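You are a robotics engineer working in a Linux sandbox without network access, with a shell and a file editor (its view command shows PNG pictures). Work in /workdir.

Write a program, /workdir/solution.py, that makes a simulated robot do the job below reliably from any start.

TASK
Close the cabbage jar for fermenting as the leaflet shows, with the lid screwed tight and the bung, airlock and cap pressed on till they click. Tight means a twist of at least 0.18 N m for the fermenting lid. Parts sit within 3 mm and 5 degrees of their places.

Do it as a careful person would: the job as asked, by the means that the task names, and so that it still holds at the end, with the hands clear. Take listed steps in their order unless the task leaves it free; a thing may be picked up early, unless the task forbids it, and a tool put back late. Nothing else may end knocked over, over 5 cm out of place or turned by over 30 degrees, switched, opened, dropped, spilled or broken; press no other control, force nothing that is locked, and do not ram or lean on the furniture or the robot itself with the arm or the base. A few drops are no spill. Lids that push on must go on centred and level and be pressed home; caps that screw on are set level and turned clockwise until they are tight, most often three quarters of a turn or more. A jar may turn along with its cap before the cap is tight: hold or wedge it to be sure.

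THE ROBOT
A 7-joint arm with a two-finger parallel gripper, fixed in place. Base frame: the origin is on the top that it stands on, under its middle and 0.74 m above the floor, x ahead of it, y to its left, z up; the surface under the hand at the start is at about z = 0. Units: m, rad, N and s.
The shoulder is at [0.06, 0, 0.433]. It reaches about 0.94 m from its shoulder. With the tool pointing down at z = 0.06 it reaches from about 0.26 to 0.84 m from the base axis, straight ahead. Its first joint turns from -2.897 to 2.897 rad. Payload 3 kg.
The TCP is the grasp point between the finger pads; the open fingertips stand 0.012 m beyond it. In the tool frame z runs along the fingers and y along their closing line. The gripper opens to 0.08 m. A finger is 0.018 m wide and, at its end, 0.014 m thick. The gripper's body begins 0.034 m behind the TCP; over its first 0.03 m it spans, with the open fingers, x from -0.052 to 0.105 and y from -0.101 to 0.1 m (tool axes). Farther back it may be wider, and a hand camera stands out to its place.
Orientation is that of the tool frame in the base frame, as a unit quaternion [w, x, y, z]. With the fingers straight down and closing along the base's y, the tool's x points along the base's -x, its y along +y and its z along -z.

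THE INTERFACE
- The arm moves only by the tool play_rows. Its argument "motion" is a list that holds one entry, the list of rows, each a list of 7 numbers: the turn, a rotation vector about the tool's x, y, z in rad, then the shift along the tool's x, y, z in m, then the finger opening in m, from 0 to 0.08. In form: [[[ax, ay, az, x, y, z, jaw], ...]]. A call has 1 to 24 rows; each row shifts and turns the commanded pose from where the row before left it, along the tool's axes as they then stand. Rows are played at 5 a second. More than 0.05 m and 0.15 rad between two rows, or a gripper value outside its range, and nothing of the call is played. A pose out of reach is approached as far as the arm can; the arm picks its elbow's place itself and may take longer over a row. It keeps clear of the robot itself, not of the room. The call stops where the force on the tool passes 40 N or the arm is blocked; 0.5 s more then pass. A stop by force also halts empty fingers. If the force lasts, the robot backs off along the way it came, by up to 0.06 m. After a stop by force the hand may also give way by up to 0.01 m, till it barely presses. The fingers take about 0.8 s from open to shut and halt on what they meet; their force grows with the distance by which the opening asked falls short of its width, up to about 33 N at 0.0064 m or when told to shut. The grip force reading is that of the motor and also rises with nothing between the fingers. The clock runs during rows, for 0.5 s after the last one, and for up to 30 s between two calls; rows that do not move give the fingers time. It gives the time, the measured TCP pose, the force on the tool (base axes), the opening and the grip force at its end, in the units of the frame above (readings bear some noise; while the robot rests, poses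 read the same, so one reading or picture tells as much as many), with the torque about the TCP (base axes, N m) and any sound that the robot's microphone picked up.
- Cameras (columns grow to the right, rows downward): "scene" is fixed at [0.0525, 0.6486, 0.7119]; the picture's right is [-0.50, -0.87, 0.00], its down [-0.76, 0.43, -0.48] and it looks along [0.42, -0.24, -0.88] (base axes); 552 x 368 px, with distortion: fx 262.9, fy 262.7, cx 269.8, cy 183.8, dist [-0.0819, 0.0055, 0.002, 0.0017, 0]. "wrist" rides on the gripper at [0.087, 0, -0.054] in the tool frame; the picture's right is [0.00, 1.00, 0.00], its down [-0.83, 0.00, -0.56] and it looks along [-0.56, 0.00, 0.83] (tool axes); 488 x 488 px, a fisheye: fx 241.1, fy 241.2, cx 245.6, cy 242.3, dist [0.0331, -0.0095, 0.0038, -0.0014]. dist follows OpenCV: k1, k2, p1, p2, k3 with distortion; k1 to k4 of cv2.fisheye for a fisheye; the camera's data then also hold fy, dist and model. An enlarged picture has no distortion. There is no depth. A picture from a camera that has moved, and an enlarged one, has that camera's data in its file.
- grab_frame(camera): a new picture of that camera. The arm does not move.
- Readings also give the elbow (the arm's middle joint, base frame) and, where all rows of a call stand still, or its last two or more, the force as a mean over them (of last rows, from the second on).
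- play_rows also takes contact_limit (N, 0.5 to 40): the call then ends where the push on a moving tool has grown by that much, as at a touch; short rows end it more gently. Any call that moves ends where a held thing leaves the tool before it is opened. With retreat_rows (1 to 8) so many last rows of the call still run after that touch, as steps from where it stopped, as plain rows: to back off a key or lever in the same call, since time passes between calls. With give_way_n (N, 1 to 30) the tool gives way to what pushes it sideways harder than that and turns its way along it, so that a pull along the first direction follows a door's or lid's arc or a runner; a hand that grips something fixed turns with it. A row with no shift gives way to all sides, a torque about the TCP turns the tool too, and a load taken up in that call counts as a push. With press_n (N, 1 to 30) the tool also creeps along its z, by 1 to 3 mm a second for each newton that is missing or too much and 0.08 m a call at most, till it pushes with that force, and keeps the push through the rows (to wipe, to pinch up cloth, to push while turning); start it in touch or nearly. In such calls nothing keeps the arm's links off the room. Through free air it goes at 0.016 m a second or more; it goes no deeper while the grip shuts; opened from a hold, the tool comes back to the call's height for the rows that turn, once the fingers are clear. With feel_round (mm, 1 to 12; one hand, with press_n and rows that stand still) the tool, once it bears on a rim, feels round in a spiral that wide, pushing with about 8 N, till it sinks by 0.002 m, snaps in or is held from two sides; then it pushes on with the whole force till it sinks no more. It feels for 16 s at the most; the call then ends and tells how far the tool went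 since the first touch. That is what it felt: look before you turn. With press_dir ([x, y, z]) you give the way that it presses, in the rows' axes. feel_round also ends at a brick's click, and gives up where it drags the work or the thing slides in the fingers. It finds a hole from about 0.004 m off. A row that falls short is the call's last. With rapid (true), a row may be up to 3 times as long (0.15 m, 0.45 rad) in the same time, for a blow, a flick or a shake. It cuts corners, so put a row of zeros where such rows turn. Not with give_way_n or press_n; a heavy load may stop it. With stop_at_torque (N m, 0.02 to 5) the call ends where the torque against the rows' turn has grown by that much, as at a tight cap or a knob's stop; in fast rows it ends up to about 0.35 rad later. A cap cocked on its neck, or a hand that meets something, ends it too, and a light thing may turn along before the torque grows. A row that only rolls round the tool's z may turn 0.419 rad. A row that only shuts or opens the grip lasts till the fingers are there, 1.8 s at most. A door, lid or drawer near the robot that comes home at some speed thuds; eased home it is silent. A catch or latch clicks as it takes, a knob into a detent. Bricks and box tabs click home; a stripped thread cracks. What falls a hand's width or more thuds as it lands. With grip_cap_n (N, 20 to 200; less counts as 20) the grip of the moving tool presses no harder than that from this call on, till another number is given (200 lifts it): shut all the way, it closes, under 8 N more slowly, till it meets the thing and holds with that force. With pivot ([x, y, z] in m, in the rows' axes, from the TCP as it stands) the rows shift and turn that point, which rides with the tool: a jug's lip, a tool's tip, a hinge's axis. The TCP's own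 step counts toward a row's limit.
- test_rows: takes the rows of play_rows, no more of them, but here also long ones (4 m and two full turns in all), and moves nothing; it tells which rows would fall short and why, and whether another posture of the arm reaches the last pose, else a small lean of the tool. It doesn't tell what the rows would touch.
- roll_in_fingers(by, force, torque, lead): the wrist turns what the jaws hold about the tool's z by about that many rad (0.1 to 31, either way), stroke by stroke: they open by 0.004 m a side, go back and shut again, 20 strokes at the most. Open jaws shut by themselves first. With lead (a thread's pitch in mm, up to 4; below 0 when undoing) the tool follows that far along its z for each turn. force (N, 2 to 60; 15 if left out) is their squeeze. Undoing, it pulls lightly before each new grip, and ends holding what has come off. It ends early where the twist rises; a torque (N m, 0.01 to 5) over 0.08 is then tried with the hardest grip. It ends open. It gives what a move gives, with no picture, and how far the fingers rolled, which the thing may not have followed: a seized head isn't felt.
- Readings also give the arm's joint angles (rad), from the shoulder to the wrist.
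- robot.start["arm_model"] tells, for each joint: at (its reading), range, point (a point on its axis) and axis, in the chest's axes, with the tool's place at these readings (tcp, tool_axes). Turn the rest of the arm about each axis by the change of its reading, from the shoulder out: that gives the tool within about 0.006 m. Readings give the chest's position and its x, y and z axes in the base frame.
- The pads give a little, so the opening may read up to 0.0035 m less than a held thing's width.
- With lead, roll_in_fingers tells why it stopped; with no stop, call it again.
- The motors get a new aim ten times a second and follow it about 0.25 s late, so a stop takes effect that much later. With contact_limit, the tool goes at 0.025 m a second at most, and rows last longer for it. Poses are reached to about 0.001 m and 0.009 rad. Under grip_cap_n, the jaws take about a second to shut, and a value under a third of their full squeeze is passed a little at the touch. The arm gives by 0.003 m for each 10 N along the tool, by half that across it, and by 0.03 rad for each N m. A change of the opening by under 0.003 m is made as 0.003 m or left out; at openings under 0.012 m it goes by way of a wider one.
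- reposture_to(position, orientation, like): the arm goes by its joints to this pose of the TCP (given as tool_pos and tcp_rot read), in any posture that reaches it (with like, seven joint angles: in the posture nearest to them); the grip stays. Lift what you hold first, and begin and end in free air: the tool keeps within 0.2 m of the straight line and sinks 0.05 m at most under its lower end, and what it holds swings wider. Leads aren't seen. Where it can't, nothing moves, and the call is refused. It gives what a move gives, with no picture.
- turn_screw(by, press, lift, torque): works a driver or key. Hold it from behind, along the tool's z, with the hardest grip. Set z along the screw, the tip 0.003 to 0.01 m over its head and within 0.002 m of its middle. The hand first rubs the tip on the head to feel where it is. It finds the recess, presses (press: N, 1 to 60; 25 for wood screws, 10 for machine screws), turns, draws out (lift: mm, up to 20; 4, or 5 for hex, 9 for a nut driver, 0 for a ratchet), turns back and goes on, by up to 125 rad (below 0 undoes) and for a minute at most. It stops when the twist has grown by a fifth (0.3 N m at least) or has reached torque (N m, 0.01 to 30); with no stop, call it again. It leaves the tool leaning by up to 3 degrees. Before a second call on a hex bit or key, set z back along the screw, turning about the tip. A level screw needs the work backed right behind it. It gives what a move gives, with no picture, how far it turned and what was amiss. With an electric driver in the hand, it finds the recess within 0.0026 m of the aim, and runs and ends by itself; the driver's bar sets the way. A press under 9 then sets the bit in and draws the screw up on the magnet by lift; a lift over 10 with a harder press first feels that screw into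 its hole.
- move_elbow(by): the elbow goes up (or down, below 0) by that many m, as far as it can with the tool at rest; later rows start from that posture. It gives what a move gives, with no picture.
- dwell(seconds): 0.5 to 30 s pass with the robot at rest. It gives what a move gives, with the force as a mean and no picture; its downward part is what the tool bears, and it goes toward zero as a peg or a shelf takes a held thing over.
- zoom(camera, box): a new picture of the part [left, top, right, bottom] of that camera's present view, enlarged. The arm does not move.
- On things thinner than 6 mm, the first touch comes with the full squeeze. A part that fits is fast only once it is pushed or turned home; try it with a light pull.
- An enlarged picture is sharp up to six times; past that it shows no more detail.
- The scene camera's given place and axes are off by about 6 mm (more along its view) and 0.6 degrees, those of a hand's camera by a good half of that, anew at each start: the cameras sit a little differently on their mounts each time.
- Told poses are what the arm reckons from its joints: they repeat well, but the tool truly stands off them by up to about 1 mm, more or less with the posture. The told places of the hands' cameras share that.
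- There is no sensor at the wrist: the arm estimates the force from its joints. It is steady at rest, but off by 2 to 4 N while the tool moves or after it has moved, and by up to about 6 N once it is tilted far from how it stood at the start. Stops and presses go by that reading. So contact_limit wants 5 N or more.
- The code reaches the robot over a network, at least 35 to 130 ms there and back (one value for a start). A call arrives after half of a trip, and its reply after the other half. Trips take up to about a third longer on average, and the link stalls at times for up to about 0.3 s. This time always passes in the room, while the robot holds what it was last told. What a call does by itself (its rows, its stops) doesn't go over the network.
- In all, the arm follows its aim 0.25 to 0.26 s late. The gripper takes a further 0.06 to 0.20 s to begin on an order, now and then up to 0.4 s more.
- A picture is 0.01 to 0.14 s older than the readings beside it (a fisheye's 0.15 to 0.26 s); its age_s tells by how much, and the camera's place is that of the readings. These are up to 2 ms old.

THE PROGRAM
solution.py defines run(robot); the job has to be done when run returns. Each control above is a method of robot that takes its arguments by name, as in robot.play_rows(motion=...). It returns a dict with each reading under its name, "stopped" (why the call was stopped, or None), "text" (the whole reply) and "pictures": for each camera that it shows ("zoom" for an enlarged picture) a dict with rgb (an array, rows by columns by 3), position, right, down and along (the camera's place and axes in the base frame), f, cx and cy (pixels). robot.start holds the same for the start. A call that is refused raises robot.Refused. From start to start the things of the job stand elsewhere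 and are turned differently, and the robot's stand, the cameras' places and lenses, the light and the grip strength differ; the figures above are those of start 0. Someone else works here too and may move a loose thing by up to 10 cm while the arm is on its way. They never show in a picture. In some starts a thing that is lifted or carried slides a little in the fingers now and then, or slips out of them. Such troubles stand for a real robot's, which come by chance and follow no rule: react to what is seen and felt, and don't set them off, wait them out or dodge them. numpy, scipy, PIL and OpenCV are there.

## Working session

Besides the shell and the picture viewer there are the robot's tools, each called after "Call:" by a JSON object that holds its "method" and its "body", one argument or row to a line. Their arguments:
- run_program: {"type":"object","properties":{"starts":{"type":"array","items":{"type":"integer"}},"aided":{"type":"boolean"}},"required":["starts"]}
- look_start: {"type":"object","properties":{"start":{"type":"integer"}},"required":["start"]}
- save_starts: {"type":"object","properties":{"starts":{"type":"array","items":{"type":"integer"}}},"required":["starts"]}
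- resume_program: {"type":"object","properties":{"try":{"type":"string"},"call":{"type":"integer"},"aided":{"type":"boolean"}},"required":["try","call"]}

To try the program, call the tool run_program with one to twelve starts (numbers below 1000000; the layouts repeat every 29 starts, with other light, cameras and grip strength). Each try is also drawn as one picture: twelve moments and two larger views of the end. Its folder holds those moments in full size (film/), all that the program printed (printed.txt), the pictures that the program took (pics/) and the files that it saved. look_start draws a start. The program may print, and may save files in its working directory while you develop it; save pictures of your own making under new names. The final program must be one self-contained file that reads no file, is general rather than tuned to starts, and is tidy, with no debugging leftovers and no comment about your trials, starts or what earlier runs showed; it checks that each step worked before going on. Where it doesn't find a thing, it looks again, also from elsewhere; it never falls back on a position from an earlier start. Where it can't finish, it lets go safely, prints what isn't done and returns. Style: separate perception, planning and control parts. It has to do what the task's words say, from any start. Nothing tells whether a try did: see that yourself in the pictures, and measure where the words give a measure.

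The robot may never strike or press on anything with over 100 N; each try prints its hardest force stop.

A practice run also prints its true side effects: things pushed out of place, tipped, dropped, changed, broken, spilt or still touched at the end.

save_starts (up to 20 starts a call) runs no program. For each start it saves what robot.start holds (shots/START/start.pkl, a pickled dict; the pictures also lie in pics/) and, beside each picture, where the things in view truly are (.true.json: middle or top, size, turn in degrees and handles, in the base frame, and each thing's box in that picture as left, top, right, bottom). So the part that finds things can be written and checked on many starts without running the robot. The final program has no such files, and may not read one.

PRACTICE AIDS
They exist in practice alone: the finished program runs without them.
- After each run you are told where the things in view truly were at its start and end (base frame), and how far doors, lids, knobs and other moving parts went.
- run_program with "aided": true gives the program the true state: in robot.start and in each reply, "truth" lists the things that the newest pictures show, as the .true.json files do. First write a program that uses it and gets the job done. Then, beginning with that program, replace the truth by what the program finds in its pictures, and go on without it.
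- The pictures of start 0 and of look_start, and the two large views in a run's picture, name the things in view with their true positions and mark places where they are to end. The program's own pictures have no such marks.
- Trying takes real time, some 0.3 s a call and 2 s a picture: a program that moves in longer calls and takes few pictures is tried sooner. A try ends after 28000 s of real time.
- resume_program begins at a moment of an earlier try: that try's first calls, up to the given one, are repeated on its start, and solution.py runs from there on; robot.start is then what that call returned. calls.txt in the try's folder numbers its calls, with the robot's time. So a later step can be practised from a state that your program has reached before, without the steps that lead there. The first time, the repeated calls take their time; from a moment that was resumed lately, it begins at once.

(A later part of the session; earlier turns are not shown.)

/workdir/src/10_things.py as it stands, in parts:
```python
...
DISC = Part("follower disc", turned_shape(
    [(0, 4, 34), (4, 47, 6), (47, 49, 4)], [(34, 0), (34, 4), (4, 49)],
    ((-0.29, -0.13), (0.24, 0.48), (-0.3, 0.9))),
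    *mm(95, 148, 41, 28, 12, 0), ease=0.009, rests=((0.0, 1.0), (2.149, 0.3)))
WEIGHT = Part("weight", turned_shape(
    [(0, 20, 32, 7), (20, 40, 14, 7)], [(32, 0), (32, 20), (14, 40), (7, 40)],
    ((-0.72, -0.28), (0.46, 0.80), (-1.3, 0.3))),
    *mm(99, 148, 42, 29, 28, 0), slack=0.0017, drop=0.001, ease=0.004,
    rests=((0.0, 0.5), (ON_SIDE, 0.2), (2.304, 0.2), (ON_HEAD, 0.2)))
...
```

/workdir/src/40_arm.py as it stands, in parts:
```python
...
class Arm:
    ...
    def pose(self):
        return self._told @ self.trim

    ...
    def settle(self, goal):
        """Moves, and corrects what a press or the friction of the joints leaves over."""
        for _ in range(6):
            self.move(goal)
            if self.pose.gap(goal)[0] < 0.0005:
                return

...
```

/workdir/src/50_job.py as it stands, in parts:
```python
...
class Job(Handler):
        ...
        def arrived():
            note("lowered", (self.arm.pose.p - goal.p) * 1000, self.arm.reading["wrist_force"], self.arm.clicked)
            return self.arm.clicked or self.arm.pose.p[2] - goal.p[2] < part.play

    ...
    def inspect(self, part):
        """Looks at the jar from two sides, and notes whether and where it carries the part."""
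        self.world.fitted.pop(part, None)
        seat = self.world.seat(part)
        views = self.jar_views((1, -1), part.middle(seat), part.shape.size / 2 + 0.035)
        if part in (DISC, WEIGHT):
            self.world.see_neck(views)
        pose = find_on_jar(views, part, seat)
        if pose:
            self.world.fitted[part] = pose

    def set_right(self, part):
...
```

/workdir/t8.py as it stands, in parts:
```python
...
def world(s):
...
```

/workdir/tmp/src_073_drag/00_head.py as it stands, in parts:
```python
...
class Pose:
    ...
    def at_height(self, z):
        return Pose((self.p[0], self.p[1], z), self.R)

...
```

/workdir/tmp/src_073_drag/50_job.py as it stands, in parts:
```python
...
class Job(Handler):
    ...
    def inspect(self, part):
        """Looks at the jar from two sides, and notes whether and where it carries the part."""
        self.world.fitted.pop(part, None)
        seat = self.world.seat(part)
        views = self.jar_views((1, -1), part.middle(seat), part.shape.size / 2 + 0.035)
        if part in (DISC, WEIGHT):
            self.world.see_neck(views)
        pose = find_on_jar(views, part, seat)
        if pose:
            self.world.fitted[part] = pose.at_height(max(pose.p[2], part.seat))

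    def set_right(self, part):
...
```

```bash
cd /workdir && cat src/00_head.py src/10_things.py
```

```text
"""Close the cabbage jar for fermenting, in the order of the leaflet.

Sections: shared geometry, perception, planning, control, and the job itself.
Lengths are in metres unless they pass through mm(); poses are in the base frame.
"""
import copy
import functools
import itertools
import re
from dataclasses import dataclass, replace

import cv2
import numpy as np
from scipy import ndimage
from scipy.optimize import least_squares
from scipy.spatial.transform import Rotation

# ======================================================================================
# Shared geometry
# ======================================================================================

X, Y, Z = np.eye(3)


class Trouble(Exception):
    """A step did not work out; the message says what was seen or felt."""


class NoWay(Trouble):
    """No route was found that the arm can take."""


def mm(*values):
    return np.squeeze(np.array(values, float)) / 1000.0


def norm(v):
    return np.linalg.norm(v, axis=-1)


def unit(v):
    return v / np.maximum(norm(v), 1e-12)[..., None]


def flat(v):
    return np.asarray(v, float) * (1, 1, 0)


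def heading(angle):
    return np.stack([np.cos(angle), np.sin(angle), np.zeros_like(angle, float)], -1)


def bearing(v):
    return np.arctan2(v[..., 1], v[..., 0])


def wrap(angle):
    return (angle + np.pi) % (2 * np.pi) - np.pi


def turn(vector):
    return Rotation.from_rotvec(vector).as_matrix()


def turn_vector(matrix):
    return Rotation.from_matrix(matrix).as_rotvec()


def hand_down(yaw, tilt=0.0):
    """Tool axes with the camera side towards yaw; a positive tilt lifts the camera."""
    x = heading(yaw)
    return np.stack([x, np.cross(-Z, x), -Z], 1) @ turn(Y * tilt)


class Pose:
    """A place and a set of axes (the columns of R)."""

    def __init__(self, p=(0, 0, 0), R=None):
        self.p = np.array(p, float)
        self.R = np.eye(3) if R is None else np.array(R, float)

    def __matmul__(self, other):
        if isinstance(other, Pose):
            return Pose(self.p + self.R @ other.p, self.R @ other.R)
        return np.asarray(other) @ self.R.T + self.p

    def __add__(self, shift):
        return Pose(self.p + shift, self.R)

    @property
    def axis(self):
        return self.R[:, 2]

    @property
    def lean(self):
        return np.arccos(np.clip(self.R[2, 2], -1, 1))

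    def inverse(self):
        return Pose(-self.p @ self.R, self.R.T)

    def local(self, points):
        return (points - self.p) @ self.R

    def at_height(self, z):
        return Pose((self.p[0], self.p[1], z), self.R)

    def turned(self, vector, about=None):
        """This pose after a turn (base axes) about a point, by default its own place."""
        about = self.p if about is None else about
        return Pose(about + turn(vector) @ (self.p - about), turn(vector) @ self.R)

    def towards(self, other, share):
        return Pose(self.p + share * (other.p - self.p),
                    self.R @ turn(share * turn_vector(self.R.T @ other.R)))

    def gap(self, other):
        return norm(other.p - self.p), norm(turn_vector(self.R.T @ other.R))


class Box:
    def __init__(self, low, high, pose=None):
        low, high = np.array(low, float), np.array(high, float)
        self.half = (high - low) / 2
        self.pose = (pose or Pose()) @ Pose((high + low) / 2)

    def moved(self, pose):
        return Box(-self.half, self.half, pose @ self.pose)

    def distance(self, points):
        excess = abs(self.pose.local(points)) - self.half
        return norm(np.maximum(excess, 0)) + np.minimum(excess.max(-1), 0)

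    def hides(self, points, eye):
        """Whether the way from each point to the eye passes through this solid's box."""
        start = self.pose.local(points)
        way = self.pose.local(eye) - start + 1e-12
        a, b = (-self.half - start) / way, (self.half - start) / way
        return np.maximum(np.minimum(a, b).max(-1), 0) < np.minimum(np.maximum(a, b).min(-1), 1)

    def skin(self, spacing):
        """Points all over the surface."""
        ticks = [np.linspace(-h, h, int(np.ceil(2 * h / spacing)) + 1) for h in self.half]
        points = np.stack(np.meshgrid(*ticks), -1).reshape(-1, 3)
        return self.pose @ points[(abs(points) >= self.half - 1e-9).any(1)]


class Tube(Box):
    """A cylinder along z, solid or with a bore."""

    def __init__(self, bottom, top, radius, bore=0.0, pose=None):
        super().__init__((-radius, -radius, bottom), (radius, radius, top), pose)
        self.radius, self.bore = radius, bore

    def moved(self, pose):
        return Tube(-self.half[2], self.half[2], self.radius, self.bore, pose @ self.pose)

    def distance(self, points):
        local = self.pose.local(points)
        r = norm(local[..., :2])
        across = np.maximum(r - self.radius, self.bore - r if self.bore else -np.inf)
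        along = abs(local[..., 2]) - self.half[2]
        return (np.hypot(np.maximum(across, 0), np.maximum(along, 0))
                + np.minimum(np.maximum(across, along), 0))

    def skin(self, spacing):
        count = max(6, int(np.ceil(2 * np.pi * self.radius / spacing)))
        ring = np.concatenate([radius * heading(np.arange(count) * 2 * np.pi / count)
                               for radius in {self.radius, self.bore} - {0}])
        heights = np.linspace(-1, 1, int(np.ceil(2 * self.half[2] / spacing)) + 1) * self.half[2]
        return self.pose @ np.concatenate([ring + z * Z for z in heights])


def distance(solids, points):
    nearest = np.full(np.shape(points)[:-1], np.inf)
    for solid in solids:
        nearest = np.minimum(nearest, solid.distance(points))
    return nearest


def circle(radius, z, centre=(0, 0)):
    """Points and tangents of a level circle, given in mm."""
    angles = np.linspace(0, 2 * np.pi, int(np.clip(2.5 * radius, 24, 72)), endpoint=False)
    return mm(*centre, z) + mm(radius) * heading(angles), heading(angles + np.pi / 2)


def segment(start, end, count):
    """Points and tangents along a straight edge, given in mm; its very ends are left out."""
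    start, end = mm(start, end)
    points = start + np.linspace(0.08, 0.92, count)[:, None] * (end - start)
    return points, np.tile(unit(end - start), (count, 1))


def polygon(*corners, count):
    return [segment(a, b, count) for a, b in zip(corners, corners[1:] + corners[:1])]


def rectangle(half_x, half_y, z, x=0.0, count=16):
    return polygon(*[(x + i * half_x, j * half_y, z)
                     for i, j in ((1, 1), (-1, 1), (-1, -1), (1, -1))], count=count)


@dataclass(eq=False)
class Shape:
    """A rigid thing: its solids, the lines that show on it, and its colour.

    The colour is a range for log(R/G), log(B/G) and log(G), each less the table top's value.
    """
    solids: list
    lines: list
    colour: tuple = None

    def at(self, pose):
        return [solid.moved(pose) for solid in self.solids]

    @property
    def size(self):
        return max(norm(points).max() for points, _ in self.lines)

    def narrowed(self, scale):
        """This round shape with all its radii scaled."""
        return Shape([Tube(-s.half[2], s.half[2], scale * s.radius, scale * s.bore, s.pose) for s in self.solids],
                     [(points * (scale, scale, 1), tangents) for points, tangents in self.lines], self.colour)


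def turned_shape(sections, rims, colour):
    """A round thing from sections (bottom, top, radius, bore) and rims (radius, z), in mm."""
    return Shape([Tube(*mm(*section)) for section in sections],
                 [circle(*rim) for rim in rims], colour)


WOOD = ((-0.10, 0.10), (-0.20, 0.16), (-1.0, 0.7))
KRAUT = ((-0.42, -0.15), (-0.15, 0.22), (-0.4, 0.8))
SHADOW = ((-0.3, 0.5), (-0.4, 0.6), (-4.0, -0.85))

HOLDER = Shape(
    [Box(mm(-70, -70, 0), mm(70, 70, 30))],
    rectangle(70.2, 70.2, 30.3)
    + [circle(5.4, 31.5, centre) for centre in itertools.product((-59.4, 59.4), repeat=2)],
    ((-0.12, 0.35), (0.05, 0.5), (-2.2, -0.45)))
GLASS = Shape([Box(mm(-47, -47, 10), mm(47, 47, 118)), Tube(*mm(118, 148, 43, 36.5))], [])
NECK = turned_shape([(140, 148, 39.6, 36.7)], [(39.6, 148), (36.7, 148)], None)
BLOCK = Shape(
    [Box(mm(-65, -30, 0), mm(65, 30, 22))],
    rectangle(65, 30, 22) + rectangle(7.5, 7.5, 22, -35, 5) + rectangle(5, 5, 22, 35, 5))
LEAFLET = Shape(
    [Box(mm(-210, 0, 0), mm(210, 2, 282), Pose(R=turn(Z * side)) @ Pose(mm(0, -96.5, 0), turn(-X * 0.349)))
     for side in (0, np.pi)],
    polygon((-210, -96.5, 0), (210, -96.5, 0), (210, 0, 265), (-210, 0, 265), count=24),
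    ((-0.30, -0.10), (0.18, 0.48), (-0.9, 0.7)))
WALL = Shape([Box((0, -2, 0), (0.5, 2, 2))], [])
BOWL = turned_shape([(0, 40, 90), (40, 85, 115), (85, 126, 133)], [(129, 125)],
                    ((-0.30, -0.14), (0.24, 0.50), (-1.4, 1.0)))
CABBAGE = turned_shape([(0, 137, 80)], [(74, 68)], ((-0.47, -0.30), (-0.18, 0.16), (-0.4, 0.8)))


@dataclass(eq=False)
class Part:
    """A part of the kit. Its frame sits in the middle of its foot, z along its axis."""
    name: str
    shape: Shape
    seat: float            # height of its foot in the closed jar
    mouth: float           # height of its foot where it first meets what it goes on
    grip: float            # how far above its foot the TCP takes it
    floor: float           # the fingertips stay higher above its foot than this
    width: float           # what the fingers close on
    squeeze: float         # opening asked for while it is held
    offset: float = 0.0    # from its axis to the place where it is gripped
    play: float = 0.003    # before it is made fast, it may stand this high above its seat
    slack: float = 0.002   # and this far off its axis
    drop: float = 0.0      # it is let go this far above its seat
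    ease: float = 0.012    # and the fingers then open by this much
    base: "Part" = None    # the part that it is centred on, if that is not the jar itself
    slant: float = 0.0     # the hand's best tilt while it puts the part on
    twist: tuple = (0.0,)  # how far clockwise the hand should be free to turn it there, best first
    rests: tuple = ((0.0, 0.2),)  # leans at which it rests on the table, best first, each with
    #                               how far from that lean it may be let go

    @property
    def radius(self):
        return max(solid.radius for solid in self.shape.solids)

    @property
    def height(self):
        return max(solid.pose.p[2] + solid.half[2] for solid in self.shape.solids)

    def middle(self, pose):
        return pose @ (Z * self.height / 2)

    def foot_height(self, lean):
        """How high its foot is when it touches the table at this lean."""
        return np.max([solid.radius * np.sin(lean) - (solid.pose.p[2] + end * solid.half[2]) * np.cos(lean)
                       for solid in self.shape.solids for end in (-1, 1)], 0)

    def resting(self, spot, lean, yaw=0.0):
        """Its pose with its middle over a spot on a level top, leaning towards yaw."""
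        axes = turn(Z * yaw) @ turn(Y * lean)
        return Pose(spot - flat(axes[:, 2]) * self.height / 2 + Z * self.foot_height(lean), axes)

    def spot(self, pose):
        """The spot that it rests over."""
        return flat(self.middle(pose)) + Z * (pose.p[2] - self.foot_height(pose.lean))


ON_SIDE, ON_HEAD = np.pi / 2, np.pi

DISC = Part("follower disc", turned_shape(
    [(0, 4, 34), (4, 47, 6), (47, 49, 4)], [(34, 0), (34, 4), (4, 49)],
    ((-0.29, -0.13), (0.24, 0.48), (-0.3, 0.9))),
    *mm(95, 148, 41, 28, 12, 0), ease=0.009, rests=((0.0, 1.0), (2.149, 0.3)))
WEIGHT = Part("weight", turned_shape(
    [(0, 20, 32, 7), (20, 40, 14, 7)], [(32, 0), (32, 20), (14, 40), (7, 40)],
    ((-0.72, -0.28), (0.46, 0.80), (-1.3, 0.3))),
    *mm(99, 148, 42, 29, 28, 0), slack=0.0017, drop=0.001, ease=0.004,
    rests=((0.0, 0.5), (ON_SIDE, 0.2), (2.304, 0.2), (ON_HEAD, 0.2)))
SEAL = Part("rim seal", turned_shape(
    [(0, 11, 43, 34)], [(43, 0), (43, 11), (34, 0), (34, 11), (36.3, 0), (41.2, 0)],
    ((0.25, 1.4), (-0.35, 0.35), (-1.8, 0.3))),
    *mm(140, 148, 16, 3, 9, 0, 38.5), rests=((0.0, 0.8), (ON_SIDE, 0.1), (ON_HEAD, 0.2)))
LID = Part("lid", turned_shape(
    [(0, 24.1, 47.5), (24.1, 40.8, 21.8, 7.9), (40.8, 42, 21, 9.3)],
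    [(47.5, 0), (47.5, 24.1), (7.9, 40.8)],
    ((-1.0, -0.42), (-0.05, 0.40), (-1.5, 0.3))),
    *mm(130, 151, 40.5, 27, 44, 0), play=0.0105, twist=tuple(np.radians((300, 210, 150, 90, 60))))
BUNG = Part("bung", turned_shape(
    [(0, 0.6, 6.4), (0.6, 9.5, 7.4), (9.5, 20, 12.5, 4.7), (20, 21.2, 12.5, 6)],
    [(7, 0.6), (12.5, 9.5), (12.5, 21.2), (4.7, 20)],
    ((-0.45, 0.02), (0.08, 0.75), (-4.0, -0.7))),
    *mm(162.6, 172, 25, 12, 25, 21.5), base=LID, twist=(-1.8, -0.9),
    rests=((0.0, 0.3), (1.065, 0.25), (ON_SIDE, 0.3), (ON_HEAD, 0.2)))
AIRLOCK = Part("airlock", turned_shape(
    [(0, 17, 4.25), (17, 20, 8), (20, 23, 11), (23, 26, 14), (26, 79, 17)],
    [(3.3, 0), (8, 17), (17, 26), (17.1, 51), (17.1, 52.1), (17, 79), (14.8, 79)],
    ((-0.48, -0.22), (0.30, 0.62), (-0.35, 0.9))),
    *mm(167, 184, 59, 30, 34, 28), base=BUNG, slant=-0.8, rests=((ON_SIDE, 0.2), (ON_HEAD, 0.2)))
BELL = Part("bell", turned_shape(
    [(0, 30.7, 11.5)], [(10.3, 0), (11.5, 0), (11.5, 28.4), (11.1, 30.7)],
    ((-0.08, 0.4), (-3.5, -0.25), (-1.5, 0.8))),
    *mm(202, 246, 34, 20, 23, 17), slack=0.003, drop=0.024, base=AIRLOCK,
    rests=((0.0, 0.35), (ON_SIDE, 0.5), (ON_HEAD, 0.2)))
CAP = Part("cap", turned_shape(
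    [(0, 14.7, 20)], [(18.5, 0), (20, 0), (20, 11.5), (19.6, 14.7)],
    ((-1.3, -0.38), (0.74, 1.5), (-1.5, 0.4))),
    *mm(235, 246, 15, 2, 40, 33), base=AIRLOCK, rests=((0.0, 0.8), (ON_SIDE, 0.2), (ON_HEAD, 0.2)))
PARTS = (DISC, WEIGHT, SEAL, LID, BUNG, AIRLOCK, BELL, CAP)
SNAP_FITS = (BUNG, AIRLOCK, CAP)
THREAD_PITCH = 0.0045

PEDESTAL = [Box(mm(-95, -90, 100), mm(130, 90, 240)), Tube(*mm(100, 480, 75), pose=Pose(mm(60, 0, 0)))]
STAND = PEDESTAL + [Box(mm(-195, -125, 75), mm(143, 220, 100)), Tube(*mm(100, 900, 30), pose=Pose(mm(-150, 170, 0)))]
WRIST = 0.21  # behind the TCP
CAMERA = Pose(mm(86.6, 0, -53.9), turn(-Y * 0.5972) @ turn(Z * np.pi / 2))
OPEN_PADS = Shape(
    [Box(mm(-8.2, y, -5.9), mm(9.3, y + 9.2, 9)) for y in (40, -49.2)],
    [segment(np.multiply(a, (1, side, 1)), np.multiply(b, (1, side, 1)), 8) for side in (1, -1)
     for a, b in (((9.3, 42, 9), (9.3, 47.5, 9)), ((9.3, 49.2, 8), (9.3, 49.2, -5)),
                  ((9.3, 42, -5.9), (9.3, 47.5, -5.9)), ((-8.2, 41.5, -5.9), (-8.2, 47.5, -5.9)),
                  ((7, 48, -5.9), (-8, 48, -5.9)))],
    ((-0.5, 0.3), (-0.4, 0.7), (-4.0, -0.6)))
HAND_BODY = [Box(mm(-32, -101, -100), mm(32, 101, -34)),
             Box(mm(-52, -22, -100), mm(-20, 22, -45)),
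             Box(mm(30, -12, -112), mm(80, 12, -66)),
             Box(mm(68, -22, -92), mm(116, 22, -40)),
             Box(mm(-24, -92, -142), mm(24, 92, -100)),
             Tube(*mm(-160, -100, 46))]


def fingers(opening):
    """The two fingers, in the tool frame; they widen towards the hand."""
    steps = ((-9, 12, 0, 14, 9), (-18, -9, 2, 22, 10), (-34, -18, 6, 33, 11))
    return [Box(mm(-half, inner, bottom), mm(half, outer, top),
                Pose(side * Y * opening / 2, turn(Z * np.pi * (side < 0))))
            for side in (1, -1) for bottom, top, inner, outer, half in steps]
```

```bash
cd /workdir && python - <<'E'
s=open('src/50_job.py').read()
s=s.replace("self.world.fitted[part] = pose\n","self.world.fitted[part] = pose.at_height(max(pose.p[2], part.seat))\n")
open('src/50_job.py','w').write(s)
E
sed -n 282,295p tmp/src_073_drag/50_job.py; cat src/50_job.py | head -260
```

```text
        if part is BUNG:
            self.arm.feel(goal + Z * (above - 0.003), 10, step=0.0005)
            self.push_bung(goal.p[2] + 0.0008)
            return arrived()
        for _ in range(2):
            self.arm.feel(goal, 6, step=0.001)
            if arrived():
                if part in (DISC, WEIGHT):
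                    self.arm.settle(goal.at_height(self.arm.pose.p[2]))
                return True
        return False

    def take_fitted(self, part):
        """Takes a new grip from above on a part that is on the jar."""


@dataclass
class Load:
    """What the fingers hold."""
    part: Part
    hold: Pose      # the tool's pose in the part's frame
    origin: Route   # by which it was taken
    width: float    # the opening as it read when the grip was taken


class Handler:
    """Moves the hand about, finds loose parts, picks them up and puts them down."""

    def __init__(self, robot):
        self.arm, self.world = Arm(robot), World()
        self.eyes = Eyes(robot, self.arm)
        self.planner = Planner(Kinematics(robot.start), self.world)
        self.route = None
        self.load = None

    def enter(self, routes):
        """Goes over to the first route that the robot confirms, and returns that route."""
        refused = []
        for route in routes:
            traits = np.r_[route.path[-1], route.twist]
            if all(abs(traits - other).max() > 0.25 for other in refused):
                if self.cross_to(route):
                    return route
                refused.append(traits)
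                if len(refused) == 10:
                    break
        raise NoWay("the hand finds no clear way")

    def cross_to(self, route):
        """Goes from the present route to the upper stretch of another. A load goes no higher than it has to.
        Returns whether the hand got there, and can follow the rest of the route."""
        points, stations = hand_points(round(self.arm.opening, 2)), (-1, -1)
        if self.load:
            points = np.r_[points, load_points(self.load.part, self.load.hold)]
            stations = self.planner.crossing(self.route, route, points) if self.route else stations
        note("route", route, stations)
        self.leave(stations[0])
        hops = self.planner.transit(self.arm.joints, route.path[stations[1]], points)
        if not hops or not all(self.arm.jump(*hop) for hop in hops):
            return False
        return not route.lead.any() or self.arm.can_follow(route.stations()[stations[1] - 1::-1])

    def descend(self, route):
        self.route = route
        if not self.load:
            self.arm.jaw = route.opening
        self.arm.move(route.near + 0.15 * route.rise)
        self.arm.move(route.near, step=0.012)

    def lift(self):
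        """Goes back up the last stretch of the present route. A part that sticks on the jar is left there."""
        here, route, load = self.arm.pose, self.route, self.load
        below_near = route.near.p[2] - here.p[2]
        if load and here.p[2] > 0.1 and below_near > 0.006:
            self.arm.move(here + 0.006 * Z, step=0.002)
            if self.arm.pull > 9:
                self.arm.move(here, step=0.002)
                self.let_go(route.opening)
                raise Trouble(f"the {load.part.name} sticks on the jar")
        if below_near > 0.002:
            self.arm.move(here + route.lead * below_near / route.lead[2], step=0.015)

    def leave(self, station=-1):
        """Goes back up the present route, from wherever on it the hand is, to its top or another station."""
        if self.route:
            self.lift()
            self.arm.move(Pose(self.route.stations()[station].p, self.arm.pose.R))
            self.route = None

    def wanted(self):
        return [part for part in PARTS
                if part not in self.world.fitted and not (self.load and self.load.part is part)]

    def look_from(self, routes):
        """A wide view from the best of some outlooks, as a list; empty if none can be reached."""
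        try:
            self.enter(routes)
        except NoWay:
            return []
        return [self.eyes.wide()]

    def seek(self, part):
        """The pose of a loose part; if that is not known, looks from more and more places."""
        azimuth = bearing(self.world.last_seen.get(part, self.world.holder).p - self.planner.kinematics.foot)
        outlooks = [(0, 0.42, False), (0, 0.42, True), (0.5, 0.6, False), (-0.5, 0.6, False)]
        outlooks += [(swing, 0.42, inward) for swing in (0.7, -0.7, 1.4, -1.4, -2.1) for inward in (True, False)]
        views = []
        for swing, radius, inward in outlooks:
            if part not in self.world.loose:
                views = views[-1:] + self.look_from(self.planner.over_table(azimuth + swing, radius, inward))
                self.world.study(views, self.wanted())
        if part not in self.world.loose:
            raise Trouble(f"the {part.name} is nowhere to be seen")
        return self.world.loose[part]

    def take(self, part):
        """Picks a part up. Returns whether it is held so that it can go on the jar."""
        for _ in range(6):
            pose = self.seek(part)
            try:
                route = self.enter(itertools.chain(self.planner.to_part(part, pose), self.planner.to_cornered(part, pose)))
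            except NoWay:
                self.world.forget(part)
                raise
            if self.world.study([self.eyes.wide()], self.wanted()):
                continue
            self.descend(route)
            seen = self.world.look_again(self.eyes.close(part.middle(pose), part.shape.size / 2 + 0.03), part)
            if seen:
                hold = pose.inverse() @ route.goal
                shift, angle = route.goal.gap(seen @ hold)
                note("correction", shift, angle, route.gap)
                if shift + 0.1 * angle < min(0.008, 0.001 + route.gap / 2):
                    self.route = replace(route, goal=seen @ hold)
                    self.close_on(part, seen)
                    del self.world.loose[part]
                    self.lift()
                    return route.direct
        raise Trouble(f"the {part.name} is never where it was last seen")

    def close_on(self, part, pose):
        """Goes down the last stretch of the present route and shuts the fingers on a part."""
        route = self.route
        self.arm.move(route.goal + 0.6 * route.lead, step=0.012)
        if any(self.arm.feel(route.goal + share * route.lead, 9) for share in (0.15, 0)):
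            raise Trouble(f"the hand touched something on its way to the {part.name}")
        self.arm.grip(part.squeeze)
        note("gripped", part.name, self.arm.opening, self.arm.reading["grasp_force"], self.arm.pose.p - route.goal.p)
        give = 0.007 if part is BUNG else 0.0045
        if not part.width - give < self.arm.opening < route.opening - 0.003:
            raise Trouble(f"the fingers shut to {1000 * self.arm.opening:.0f} mm, which is not the {part.name}")
        self.load = Load(part, pose.inverse() @ route.goal, route, self.arm.opening)

    def see_hold(self, gripped=True):
        """How the part sits between the fingers now, or None if it does not show there."""
        part, hold = self.load.part, self.load.hold
        view = self.eyes.close(part.middle(self.arm.pose @ hold.inverse()), part.shape.size / 2 + 0.025)
        return find_in_hand(view, part, hold, gripped)

    def check_hold(self):
        hold = self.see_hold()
        if hold is None:
            raise Trouble(f"the {self.load.part.name} does not show between the fingers")
        self.load.hold = hold

    def still_holds(self):
        """A slip that the robot told of is checked by eye: a lightly held part can set off a false alarm."""
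        return (self.load and self.arm.opening > self.load.width - 0.002
                and (not self.arm.slipped or self.see_hold()))

    def let_go(self, opening):
        self.arm.grip(opening)
        self.load = None

    def put_down(self):
        """Sets the held part down where it is easy to take again, or else where it came from."""
        load = self.load
        try:
            route = self.enter(self.planner.to_table(load.part, load.hold, load.origin.opening))
        except NoWay:
            route = self.enter([load.origin])
        self.descend(route)
        if not self.arm.feel(route.goal + 0.004 * Z, 6):
            self.arm.feel(route.goal + 0.0005 * -Z, 6, step=0.001)
        rest = settled(load.part, route.goal @ load.hold.inverse())
        self.world.loose[load.part] = self.world.last_seen[load.part] = rest
        self.let_go(route.opening)
        self.leave()


# ======================================================================================
# The job
# ======================================================================================

class Job(Handler):
    """Builds the jar up part by part."""

    ATTEMPTS = 6
    NUDGES = [0.00055 * np.sqrt(k) * heading(2.4 * k) for k in range(10)]

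    def survey(self):
        """Finds the jar, sets the hand camera right on its holder, and looks over the table."""
        foot, views = self.planner.kinematics.foot, [self.eyes.first["wrist"]]
        fit = find_holder(views[0]) or find_holder(self.eyes.first["scene"])
        azimuth = bearing(self.arm.pose.p - foot)
        for stop in sorted(np.arange(-2.1, 2.2, 0.6), key=lambda angle: abs(angle - azimuth)):
            if not fit:
                fit = best([find_holder(view) for view in self.look_from(self.planner.over_table(stop, 0.42))], 0)
        if not fit:
            raise Trouble("the jar is nowhere to be seen")
        self.world.holder = fit.pose
        azimuth = bearing(fit.pose.p - foot)
        for swing, radius in ((0.9, 0.42), (0.4, 0.55), (-1.5, 0.38), (-0.85, 0.42), (-0.2, 0.42)):
            views += self.look_from(self.planner.over_table(azimuth + swing, radius))
        fit = best([find_holder(view) for view in views[-2:]], 0) or fit
        self.world.holder = fit.pose
        for _ in range(2):
            close = self.jar_views((1, 0, -1), self.world.holder.p + 0.04 * Z, 0.13)
            holder = calibrate(self.world.holder, close, views)
            if holder:
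                self.world.holder = holder
                self.world.see_neck(close[::2])
                note("holder", holder, self.eyes.cameras["wrist"].error)
                self.world.study(views, PARTS)
                return
        raise Trouble("the views of the jar's holder do not agree")

    def jar_views(self, sides, point, radius):
        views = []
        for side in sides:
            self.enter(self.planner.over_jar(side))
            views.append(self.eyes.close(point, radius))
        return views

    def fetch(self, part):
        for _ in range(6):
            if self.take(part):
                return
            self.put_down()
        raise Trouble(f"there is no grip on the {part.name} that fits the jar")

    def insert(self, part):
        """Lowers the held part on to its seat; where it sticks, tries again a little to the side.
        The bung goes in more easily at some turns than at others, so it is also turned between tries."""
        try:
            route = self.enter(self.planner.to_jar(part, self.load.hold))
        except NoWay:
            self.planner.rule_out(part, self.load.hold)
            raise
        seated = route.goal @ self.load.hold.inverse()
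        self.descend(route)
        self.arm.clicked = False
        for nudge, swing in zip(self.NUDGES, itertools.cycle((0.0, np.pi / 4 * (part is BUNG)))):
            self.check_hold()
            self.route = replace(route, goal=(seated + nudge) @ self.load.hold)
            if self.lower(part, seated.turned(Z * swing) + nudge):
                self.world.fitted[part] = seated
                return
            self.lift()
        raise Trouble(f"the {part.name} does not go on")

    def lower(self, part, pose):
        """Brings the held part down to a pose, slowly enough not to jolt the jar. Returns whether it got there.

        The bung first finds its hole in the soft grip, and is then gripped hard and pressed in.
        """
        hold, above = self.load.hold, part.mouth - pose.p[2]
        goal = pose @ hold
        self.arm.move(goal + Z * (above + 0.011))
        if self.arm.pose.gap(goal)[1] < 0.012:
            goal = Pose(pose.p, self.arm.pose.R @ hold.R.T) @ hold
        for gap in (0.008, 0.005, 0.0025):
            self.arm.move(goal + Z * (above + gap))
        note("at mouth", (self.arm.pose.p - goal.p) * 1000, (self.arm.pose @ hold.inverse()).lean)
```

```bash
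cd /workdir && sed -n 260,480p src/50_job.py
```

```text
        note("at mouth", (self.arm.pose.p - goal.p) * 1000, (self.arm.pose @ hold.inverse()).lean)

        def arrived():
            note("lowered", (self.arm.pose.p - goal.p) * 1000, self.arm.reading["wrist_force"], self.arm.clicked)
            return self.arm.clicked or self.arm.pose.p[2] - goal.p[2] < part.play

        if part is BUNG:
            self.arm.feel(goal + Z * (above - 0.003), 10, step=0.0005)
            self.push_bung(goal.p[2] + 0.0008)
            return arrived()
        for _ in range(2):
            self.arm.feel(goal, 6, step=0.001)
            if arrived():
                return True
        return False

    def take_fitted(self, part):
        """Takes a new grip from above on a part that is on the jar."""
        pose = self.world.fitted[part]
        self.descend(self.enter(self.planner.to_fitted(part, pose)))
        self.close_on(part, pose)

    def turned(self):
        """How far the hand has turned clockwise from the goal of its route."""
        middle = self.route.twist / 2
        return middle + wrap(bearing(self.route.goal.R[:, 0]) - bearing(self.arm.pose.R[:, 0]) - middle)

    def arc(self, angle, step, rise=0.0, pitch=0.0):
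        """Poses about the held part's axis, from the present turn of the hand to the given one.
        They begin higher by rise, and sink by pitch for each full turn."""
        start, goal = self.turned(), self.route.goal.at_height(self.arm.pose.p[2] + rise)
        return [goal.turned(-Z * stop, (goal @ self.load.hold.inverse()).p) + Z * pitch * (start - stop) / (2 * np.pi)
                for stop in np.linspace(start, angle, 2 + int(abs(angle - start) / step))[1:]]

    def even_hold(self):
        """The present hold, as it would be had the part not slid in the fingers."""
        return Pose(Z * grip_height(self.load.part, slant_of(self.load.hold)), self.load.hold.R)

    def grip_again(self, squeeze):
        """Opens the fingers, turns back to where the twist began, and shuts them evenly on the part."""
        load = self.load
        self.arm.grip(load.part.width + 0.016)
        self.arm.sweep(self.arc(0.0, 0.14, rise=0.003))
        seen = self.see_hold(gripped=False)
        if seen is None:
            raise Trouble(f"the {load.part.name} does not show on the jar")
        load.hold = self.even_hold()
        self.route.goal = Pose(self.arm.pose @ seen.inverse().p, self.route.goal.R @ load.hold.R.T) @ load.hold
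        self.arm.settle(self.route.goal)
        note("settled", self.route.goal.local(self.arm.pose.p) * 1000)
        self.arm.grip(squeeze)
        note("gripped again", self.route.goal.local(self.arm.pose.p) * 1000, self.arm.opening, self.arm.reading["grasp_force"], self.arm.reading["wrist_force"])
        if abs(self.arm.opening - load.part.width) > 0.0045:
            raise Trouble(f"the fingers missed the {load.part.name}")

    def screw_tight(self):
        """Turns the lid until the torque stops it, and stops it again as soon as it is turned on."""
        was_hard, stopped, total = False, "", 0.0
        while total < 16:
            slid = self.load.hold.gap(self.even_hold())[0] > 0.0025
            if slid or self.turned() > self.route.twist - 0.2 or (stopped and not was_hard):
                self.grip_again(LID.squeeze)
            start, (step, torque) = self.turned(), (0.04, 0.5) if was_hard else (0.1, 0.4)
            rise = np.clip(-(self.arm.pull + 3) * self.arm.GIVE / 2, -0.001, 0.001)
            end = min(start + 23.5 * step, self.route.twist)
            stopped = self.arm.twist(self.arc(end, step, rise, THREAD_PITCH), torque)
            angle, height = self.turned() - start, (self.arm.pose @ self.load.hold.inverse()).p[2] - LID.seat
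            note("twist", angle, stopped[:40], height * 1000, self.arm.reading["torque"], self.arm.reading["wrist_force"], self.arm.opening)
            if "torque" in stopped and was_hard and angle < 0.35:
                if height > 0.003:
                    raise Trouble("the lid jams before it is down")
                return
            was_hard, total = "torque" in stopped, total + max(angle, 0.3)
        raise Trouble("the lid turns without getting tight")

    def press(self, forces, floor=0.0):
        """Presses with each force in turn, until there is a click, the hand is down at floor, or it skids aside."""
        start = self.arm.pose.p
        for force in forces:
            self.arm.press(force)
            note("pressed", force, (self.arm.pose.p - self.route.goal.p) * 1000, self.arm.reading["wrist_force"], self.arm.clicked)
            if self.arm.clicked or self.arm.pose.p[2] < floor or norm(flat(self.arm.pose.p - start)) > 0.0025:
                break
        self.arm.ease_off()
        note("eased", (self.arm.pose.p - self.route.goal.p) * 1000, self.arm.reading["wrist_force"])

    def push_bung(self, floor=0.0):
        """Grips the bung hard and slides it down its hole, with too little force to jolt the jar."""
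        self.arm.grip(0.0)
        if not self.arm.clicked:
            self.press((10, 15, 20, 20), floor)

    def press_home(self, part):
        if part is BUNG:
            self.turn_to_click(part)
        if not self.arm.clicked:
            self.press((10, 15, 20, 25, 30))
        if not self.arm.clicked:
            raise Trouble(f"the {part.name} does not click")

    def turn_to_click(self, part):
        """Turns a part in its seat. The grip is light, so that its snap does not jolt what lies in the jar."""
        stroke = np.linspace(0, self.route.twist, 1 + int(abs(self.route.twist) / 0.2))[1:]
        for angle in itertools.islice(itertools.cycle(stroke), 12):
            if self.arm.clicked:
                return
            if angle == stroke[0]:
                self.grip_again(part.width - 0.0018)
            self.arm.sweep(self.arc(angle, 0.11))
            note("turned", angle, (self.arm.pose.p - self.route.goal.p) * 1000, self.arm.reading["wrist_force"], self.arm.reading["grasp_force"], self.arm.clicked)
        self.grip_again(0.0)

    def inspect(self, part):
        """Looks at the jar from two sides, and notes whether and where it carries the part."""
        self.world.fitted.pop(part, None)
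        seat = self.world.seat(part)
        views = self.jar_views((1, -1), part.middle(seat), part.shape.size / 2 + 0.035)
        if part in (DISC, WEIGHT):
            self.world.see_neck(views)
        pose = find_on_jar(views, part, seat)
        if pose:
            self.world.fitted[part] = pose.at_height(max(pose.p[2], part.seat))

    def set_right(self, part):
        """Takes hold of a part that is on the jar already, and brings it to its seat if it is not there."""
        pose, seat, centred = self.world.fitted[part], self.world.seat(part), self.world.centred(part)
        self.take_fitted(part)
        if part in (DISC, WEIGHT) and pose.p[2] < seat.p[2] + part.play:
            self.arm.settle(self.route.goal + flat(seat.p - pose.p))
        elif not centred:
            del self.world.fitted[part]
            self.insert(part)
        elif part is BUNG:
            self.push_bung()

    def put_on(self, part):
        """One attempt at a step of the leaflet."""
        if part in self.world.fitted:
            self.set_right(part)
        else:
            self.fetch(part)
            self.insert(part)
            if part is AIRLOCK and not self.arm.clicked:
                self.let_go(part.width + part.ease)
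                self.take_fitted(part)
        if part is LID:
            self.screw_tight()
        elif part in SNAP_FITS:
            self.press_home(part)
        self.let_go(part.width + part.ease)
        self.inspect(part)
        if not self.is_home(part):
            raise Trouble(f"the {part.name} does not sit right on the jar")

    def is_home(self, part):
        return part in self.world.fitted and (self.arm.clicked if part in SNAP_FITS else self.world.seated(part))

    def recover(self, part):
        """Gets the hand empty and up after a mishap, and finds out if the part is on the jar."""
        load, place = self.load, self.arm.pose.p
        if self.route:
            self.planner.mishaps.append(self.route.goal)
        if part not in self.world.fitted and self.still_holds():
            self.put_down()
            self.world.study([self.eyes.wide()], [part])
        else:
            self.let_go(max(self.arm.jaw, part.width + part.ease))
            self.leave()
            if load:
                self.world.last_seen[part] = Pose(place)
        if part not in self.world.loose and norm(flat(place - self.world.holder.p)) < 0.1:
            self.inspect(part)

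    def complete(self, part):
        self.arm.clicked = False
        for attempt in range(self.ATTEMPTS):
            try:
                if attempt:
                    self.recover(part)
                if part is LID or not self.is_home(part):
                    self.put_on(part)
                return
            except Trouble as trouble:
                print(f"{part.name}: {trouble}")
        raise Trouble(f"the {part.name} could not be put on")

    def give_up(self, part):
        """Leaves the hand empty and clear of everything, as far as that can be done."""
        for _ in range(2):
            try:
                self.recover(part)
                return
            except Trouble as trouble:
                print(f"While letting go: {trouble}")


def run(robot):
    job, todo = Job(robot), list(PARTS)
    try:
        job.survey()
        while todo:
            note("=====", todo[0].name)
            job.complete(todo[0])
            todo.pop(0)
        print("The jar is closed.")
    except Trouble as trouble:
        print(f"Stopped: {trouble}. Not done: {', '.join(part.name for part in todo)}.")
        job.give_up(todo[0])
```

```bash
cd /workdir && python - <<'E'
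s=open('src/50_job.py').read()
a="""            if arrived():
                return True
        return False
"""
assert s.count(a)==1
s=s.replace(a,"""            if arrived():
                if part in (DISC, WEIGHT):
                    self.arm.settle(goal.at_height(self.arm.pose.p[2]))
                return True
        return False
""")
open('src/50_job.py','w').write(s)
E
cat src/20_see.py
```

```text
# ======================================================================================
# Perception
# ======================================================================================

class Camera:
    """What this start has taught about a camera: its mounting error and its colour cast."""

    def __init__(self):
        self.error = np.zeros(6)
        self.wood_seen = []

    @property
    def wood(self):
        return np.median(self.wood_seen, 0) if self.wood_seen else np.array([0.24, -0.45, 4.95])


class View:
    """A picture with its geometry. hand lists the robot's own solids in front of it."""

    def __init__(self, picture, camera, hand=()):
        self.camera, self.hand = camera, list(hand)
        axes = np.transpose([picture["right"], picture["down"], picture["along"]])
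        self.told = Pose(picture["position"], Rotation.from_matrix(axes).as_matrix())
        self.focal = np.array([picture["f"], picture.get("fy", picture["f"])], float)
        self.centre = np.array([picture["cx"], picture["cy"]], float)
        self.fisheye = picture.get("model") == "fisheye"
        self.dist = np.array(picture.get("dist", np.zeros(5)), float)
        self.rgb = np.ascontiguousarray(picture["rgb"], np.uint8)
        self.size = np.array(self.rgb.shape[1::-1])
        red, green, blue = np.moveaxis(np.log(cv2.GaussianBlur(
            self.rgb.astype(np.float32), (0, 0), 0.6) + 6), 2, 0)
        self.tint = np.stack([red - green, blue - green, green], -1)
        self.cache = {}

    def learn_wood(self):
        woody = ((self.tint > (0.12, -0.9, 4.0)) & (self.tint < (0.5, -0.22, 6.0))).all(-1)
        if woody.mean() > 0.05:
            self.camera.wood_seen.append(np.median(self.tint[woody], 0))

    def pose(self, error=None):
        error = self.camera.error if error is None else error
        return self.told @ Pose(error[:3], turn(error[3:]))

    @property
    def eye(self):
        return self.pose().p

    @property
    def tool(self):
        """The pose of the tool that carries the camera; steadier than the arm's own reading."""
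        return self.told @ CAMERA.inverse()

    def unscreened(self):
        """This view, for looking at the hand itself."""
        view = copy.copy(self)
        view.hand = []
        return view

    def pixel_size(self, point):
        """The length at a point that one pixel spans."""
        return norm(point - self.eye) / self.focal[0]

    def project(self, points, error=None):
        """Pixel coordinates; far outside the picture for points that the lens cannot see."""
        local = self.pose(error).local(points)
        across = np.maximum(norm(local[..., :2]), 1e-9)
        angle = np.arctan2(across, local[..., 2])
        if self.fisheye:
            bent = angle * np.polyval([*self.dist[::-1], 1], angle ** 2)
            plane = local[..., :2] * (bent / across)[..., None]
        else:
            plane = local[..., :2] / np.maximum(local[..., 2:], 1e-6)
            if self.dist.any():
                k1, k2, p1, p2, k3 = self.dist
                r2 = (plane ** 2).sum(-1, keepdims=True)
                plane = (plane * (1 + r2 * (k1 + r2 * (k2 + r2 * k3)) + 2 * (plane @ (p2, p1))[..., None])
                         + r2 * (p2, p1))
        return np.where((angle < 1.06)[..., None], plane * self.focal + self.centre, -1e4)

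    def at_height(self, pixels, z):
        """The points at height z that the pixels look at (NaN above the horizon)."""
        plane = ((np.reshape(pixels, (-1, 2)) - self.centre) / self.focal)[:, None]
        undistort = cv2.fisheye.undistortPoints if self.fisheye else cv2.undistortPoints
        plane = undistort(plane, np.eye(3), self.dist)[:, 0]
        pose = self.pose()
        rays = np.c_[plane, np.ones(len(plane))] @ pose.R.T
        length = np.where(rays[:, 2] < -0.05, (z - pose.p[2]) / np.minimum(rays[:, 2], -0.05), np.nan)
        return pose.p + rays * length[:, None]

    def contains(self, pixels, border=2):
        return ((pixels >= border) & (pixels <= self.size - 1 - border)).all(-1)

    def shows(self, points, screens=()):
        """Whether the points are in the picture, and behind neither the hand nor a screen."""
        shown, eye = self.contains(self.project(points)), self.eye
        for solid in [*self.hand, *screens]:
            shown &= ~solid.hides(points, eye)
        return shown

    def _cached(self, key, make):
        if key not in self.cache:
            self.cache[key] = make()
        return self.cache[key]

    def likeness(self, colour, blur=0):
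        """How well each pixel matches a colour range, 0 to 1."""
        def make():
            if blur:
                return cv2.GaussianBlur(self.likeness(colour), (0, 0), blur)
            low, high = np.transpose(colour) + self.camera.wood
            depth = np.minimum(self.tint - low, high - self.tint) / (0.06, 0.08, 0.25)
            return np.clip(depth + 0.5, 0, 1).min(-1).astype(np.float32)
        return self._cached((colour, blur), make)

    @property
    def lab(self):
        return self._cached("lab", lambda: cv2.GaussianBlur(
            cv2.cvtColor(self.rgb, cv2.COLOR_RGB2LAB) * np.float32([0.6, 1, 1]), (0, 0), 0.8))

    def edge_field(self, blur):
        """Saturated structure tensor (xx, xy, yy), spread out so that near misses score."""
        def make():
            if blur:
                return cv2.GaussianBlur(self.edge_field(0), (0, 0), blur) * np.float32(np.sqrt(blur))
            gx, gy = (cv2.Sobel(self.lab, -1, *order, scale=1 / 8) for order in ((1, 0), (0, 1)))
            tensor = np.stack([(a * b).sum(-1) for a, b in ((gx, gx), (gx, gy), (gy, gy))], -1)
            return tensor / (tensor[..., :1] + tensor[..., 2:] + 16)
        return self._cached(("edges", blur), make)

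    def find_edges(self, pixels, normals, reach):
        """Offset along each normal to the best edge within reach, and that edge's contrast."""
        ticks = np.arange(-reach - 1.5, reach + 1.51, 0.5)
        line = pixels[:, None] + ticks[None, :, None] * normals[:, None]
        side = (normals[:, ::-1] * (1, -1))[:, None]
        profile = sum(sample(self.lab, line + k * side) for k in (-1.5, 0, 1.5)) / 3
        step = norm(profile[:, 4:] - profile[:, :-4])
        before, here, after, ticks = step[:, :-2], step[:, 1:-1], step[:, 2:], ticks[3:-3]
        merit = (np.minimum(here, 20) * ((here >= before) & (here > after))
                 * np.exp(-0.5 * (ticks / (0.7 * reach)) ** 2))
        pick = np.arange(len(pixels)), merit.argmax(1)
        a, b, c = before[pick], here[pick], after[pick]
        offset = ticks[pick[1]] + 0.25 * (a - c) / np.minimum(a - 2 * b + c, -1e-6)
        found = merit[pick] > 0
        return np.where(found, offset, 0), np.where(found, b, 0)


def sample(image, pixels):
    """Bilinear lookup for any array of pixel coordinates; zero outside the picture."""
    points = np.reshape(pixels, (-1, 2)).astype(np.float32)
    padded = np.resize(points, (len(points) // 1024 + 1, 1024, 2))
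    values = cv2.remap(image, padded, None, cv2.INTER_LINEAR).reshape(-1, *image.shape[2:])
    return values[:len(points)].reshape(*np.shape(pixels)[:-1], *image.shape[2:])


class Outline:
    """The points of a shape's edges that a view shows, in the shape's own frame."""

    def __init__(self, view, shape, pose, screens=()):
        eye = pose.local(view.eye)
        lines = shape.lines + [line for solid in shape.solids for line in self._flanks(solid, eye)]
        points, tangents = (np.concatenate(column) for column in zip(*lines))
        sight = unit(eye - points)
        across = unit(np.cross(tangents, sight))
        way = np.linspace(0, 2, 81)[None, 1:, None] ** 2 * shape.size / 2 * sight[:, None]
        open_to_eye = distance(shape.solids, points[:, None] + way).min(1) > -3e-4
        through = np.concatenate([way, -way], 1)
        covered = [distance(shape.solids, (points + side * 0.0015 * across)[:, None] + through).min(1) < 0
                   for side in (1, -1)]
        across[covered[0]] *= -1
        border = covered[0] != covered[1]
        keep = open_to_eye & view.shows(pose @ points, screens)
        self.share = keep.sum() / max(open_to_eye.sum(), 1)
        self.view, self.colour, self.points, self.border = view, shape.colour, points[keep], border[keep]
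        self.pixels = view.project(pose @ self.points)
        along = unit(view.project(pose @ (points + 1e-4 * tangents)[keep]) - self.pixels)
        outward = view.project(pose @ (points + 1e-4 * across)[keep]) - self.pixels
        self.normals = along[:, ::-1] * (1, -1)
        self.normals *= np.where((self.normals * outward).sum(1) < 0, -1, 1)[:, None]

    @staticmethod
    def _flanks(solid, eye):
        if not isinstance(solid, Tube) or solid.half[2] < 0.0035 or norm(eye[:2]) < 1.05 * solid.radius:
            return []
        heights = np.linspace(-0.8, 0.8, int(solid.half[2] / 0.001))[:, None] * solid.half[2] * Z
        spread = np.arccos(solid.radius / norm(eye[:2]))
        return [(solid.pose @ (solid.radius * heading(bearing(eye) + side * spread) + heights),
                 np.tile(Z, (len(heights), 1))) for side in (1, -1)]

    def edge_score(self, pixels, blur):
        nx, ny = self.normals.T
        weights = np.stack([nx * nx, 2 * nx * ny, ny * ny], -1)
        return (sample(self.view.edge_field(blur), pixels) * weights).sum(-1).mean(-1)

    def colour_score(self, pixels, blur, depth):
        """The shape's colour just inside its border, less that just outside."""
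        if self.colour is None or not self.border.any():
            return np.zeros(pixels.shape[:-2])
        likeness, pixels = self.view.likeness(self.colour, blur), pixels[..., self.border, :]
        step = depth * self.normals[self.border]
        return (sample(likeness, pixels - step) - sample(likeness, pixels + step)).mean(-1)


@dataclass
class Fit:
    pose: Pose
    pixel: float           # size of a pixel at the shape
    edges: float = 0.0     # share of the outline that lies on an edge in the picture
    colour: float = 0.0    # contrast of the shape's colour across its border
    share: float = 0.0     # share of the outline that nothing hides

    @property
    def score(self):
        return (self.edges + self.colour) / 2


class Matcher:
    """Fits a shape to one or more views, starting from a guess.

    spread gives the guess's uncertainty as three shifts and three turns, in the given axes and
    about the given pivot; a zero holds that freedom fixed.
    """

    def __init__(self, views, shape, guess, spread, axes=None, pivot=None, screens=()):
        self.views, self.shape, self.screens = views, shape, screens
        self.frame = Pose(guess.p if pivot is None else pivot, axes)
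        self.guess = self.frame.inverse() @ guess
        self.spread = np.array(spread, float)
        self.pixel = views[0].pixel_size(guess.p)
        self.state, self.merit = np.zeros(6), 0.0

    @property
    def pose(self):
        change = self.state * self.spread
        return self.frame @ Pose(change[:3], turn(change[3:])) @ self.guess

    def _outlines(self):
        outlines = (Outline(view, self.shape, self.pose, self.screens) for view in self.views)
        return [outline for outline in outlines if len(outline.points) > 10]

    def _pixels(self, outline, states):
        change = states * self.spread
        points = (self.guess @ outline.points) @ turn(change[:, 3:]).transpose(0, 2, 1)
        return outline.view.project(self.frame @ (points + change[:, None, :3]))

    def _likeness(self, outline, states, blur):
        pixels = self._pixels(outline, states)
        return outline.edge_score(pixels, blur) + outline.colour_score(pixels, blur, 1.5 * blur)

    def _misses(self, outline, reach):
        """For each outline point: how it moves with the state, its nearest edge, and the contrast."""
        pixels = self._pixels(outline, self.state + np.r_[np.zeros((1, 6)), 0.01 * np.eye(6)])
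        slopes = ((pixels[1:] - pixels[0]) * outline.normals).sum(-1).T / 0.01
        return slopes, *outline.view.find_edges(pixels[0], outline.normals, np.ceil(reach))

    def search(self):
        """Random search from coarse to fine, on colour and edges."""
        stride = self.spread * np.repeat((1, self.shape.size / 2), 3) / self.pixel
        random, reach, outlines = np.random.default_rng(0), stride.max(), self._outlines()
        count = min(60 * 2 ** np.count_nonzero(stride > 0.2 * reach), 700)
        while reach > 0.7 and outlines:
            blur = 2 ** int(np.clip(np.log2(reach / 2), 0, 3))
            states = random.normal(size=(count, 6)) * np.minimum(1, reach / np.maximum(stride, 1e-9))
            states = self.state + states * (stride > 0) * (np.arange(count) > 0)[:, None]
            score = np.mean([self._likeness(outline, states, blur) for outline in outlines], 0)
            score -= 0.006 * (states ** 2).sum(1)
            self.state, self.merit = states[score.argmax()], score.max()
            reach /= 2.2
        return self

    def refine(self):
        """Robust least squares on the distances to the nearest edges."""
        slack = max(0.6, 1.5e-4 / self.pixel)
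        for reach in (5 * slack, 3 * slack):
            outlines = self._outlines()
            for _ in range(3 if outlines else 0):
                misses = [self._misses(outline, reach) for outline in outlines]
                slopes, offset, contrast = map(np.concatenate, zip(*misses))
                step = np.zeros(6)
                for _ in range(3):
                    weight = np.clip(contrast / 8, 0, 1) / (1 + ((offset - slopes @ step) / slack) ** 2)
                    weighted = slopes.T * weight * 40 / len(weight) / slack ** 2
                    step = np.linalg.solve(weighted @ slopes + np.eye(6), weighted @ offset - self.state)
                self.state = self.state + step
        return self

    def result(self):
        slack, ratings = max(1.0, 4e-4 / self.pixel), []
        for outline in self._outlines():
            offset, contrast = outline.view.find_edges(outline.pixels, outline.normals, np.ceil(2 * slack))
            ratings.append(((np.clip(contrast / 3 - 0.7, 0, 1) * (abs(offset) <= slack)).mean(),
                            outline.colour_score(outline.pixels, 0, max(1.5, 0.001 / self.pixel)), outline.share))
        return Fit(self.pose, self.pixel, *(np.mean(ratings, 0) if ratings else ()))


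def match(*args, **options):
    return Matcher(*args, **options).search().refine().result()


def on_table(shift, turn_spread=0.0):
    """The spread of something that can only slide and turn on the table."""
    return (shift, shift, 0, 0, 0, turn_spread)


def blobs(view, colour, z, area, wood_around=0.3):
    """Patches of a colour that have about the given area, if they lie at height z, and wood
    around them. Gives each one's place and the heading of its longest extent."""
    mask = cv2.morphologyEx((view.likeness(colour) > 0.5).astype(np.uint8), cv2.MORPH_CLOSE, np.ones((3, 3)))
    count, labels, stats, centres = cv2.connectedComponentsWithStats(mask)
    found = []
    for label, place in zip(range(1, count), view.at_height(centres, z)[1:]):
        if not norm(flat(place)) < 1.15:
            continue
        pixel = view.pixel_size(place)
        if stats[label, 4] < 8 or not 0.15 < stats[label, 4] * pixel ** 2 / area < 4:
            continue
        if not view.shows(place):
            continue
        rows, columns = np.nonzero(labels == label)
        pixels = np.c_[columns, rows].astype(np.float32)
        hull = cv2.convexHull(pixels)[:, 0]
        around = hull + unit(hull - centres[label]) * max(3, 0.008 / pixel)
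        around = np.linspace(around, np.roll(around, 1, 0), 4).reshape(-1, 2)
        if sample(view.likeness(WOOD), around).mean() < wood_around:
            continue
        points = view.at_height(pixels[::len(pixels) // 300 + 1], z)
        if np.isfinite(points).all():
            direction = np.linalg.eigh(np.cov(points.T))[1][:, -1]
            found.append((view.at_height((hull.min(0) + hull.max(0)) / 2, z)[0], bearing(direction)))
    return found
```

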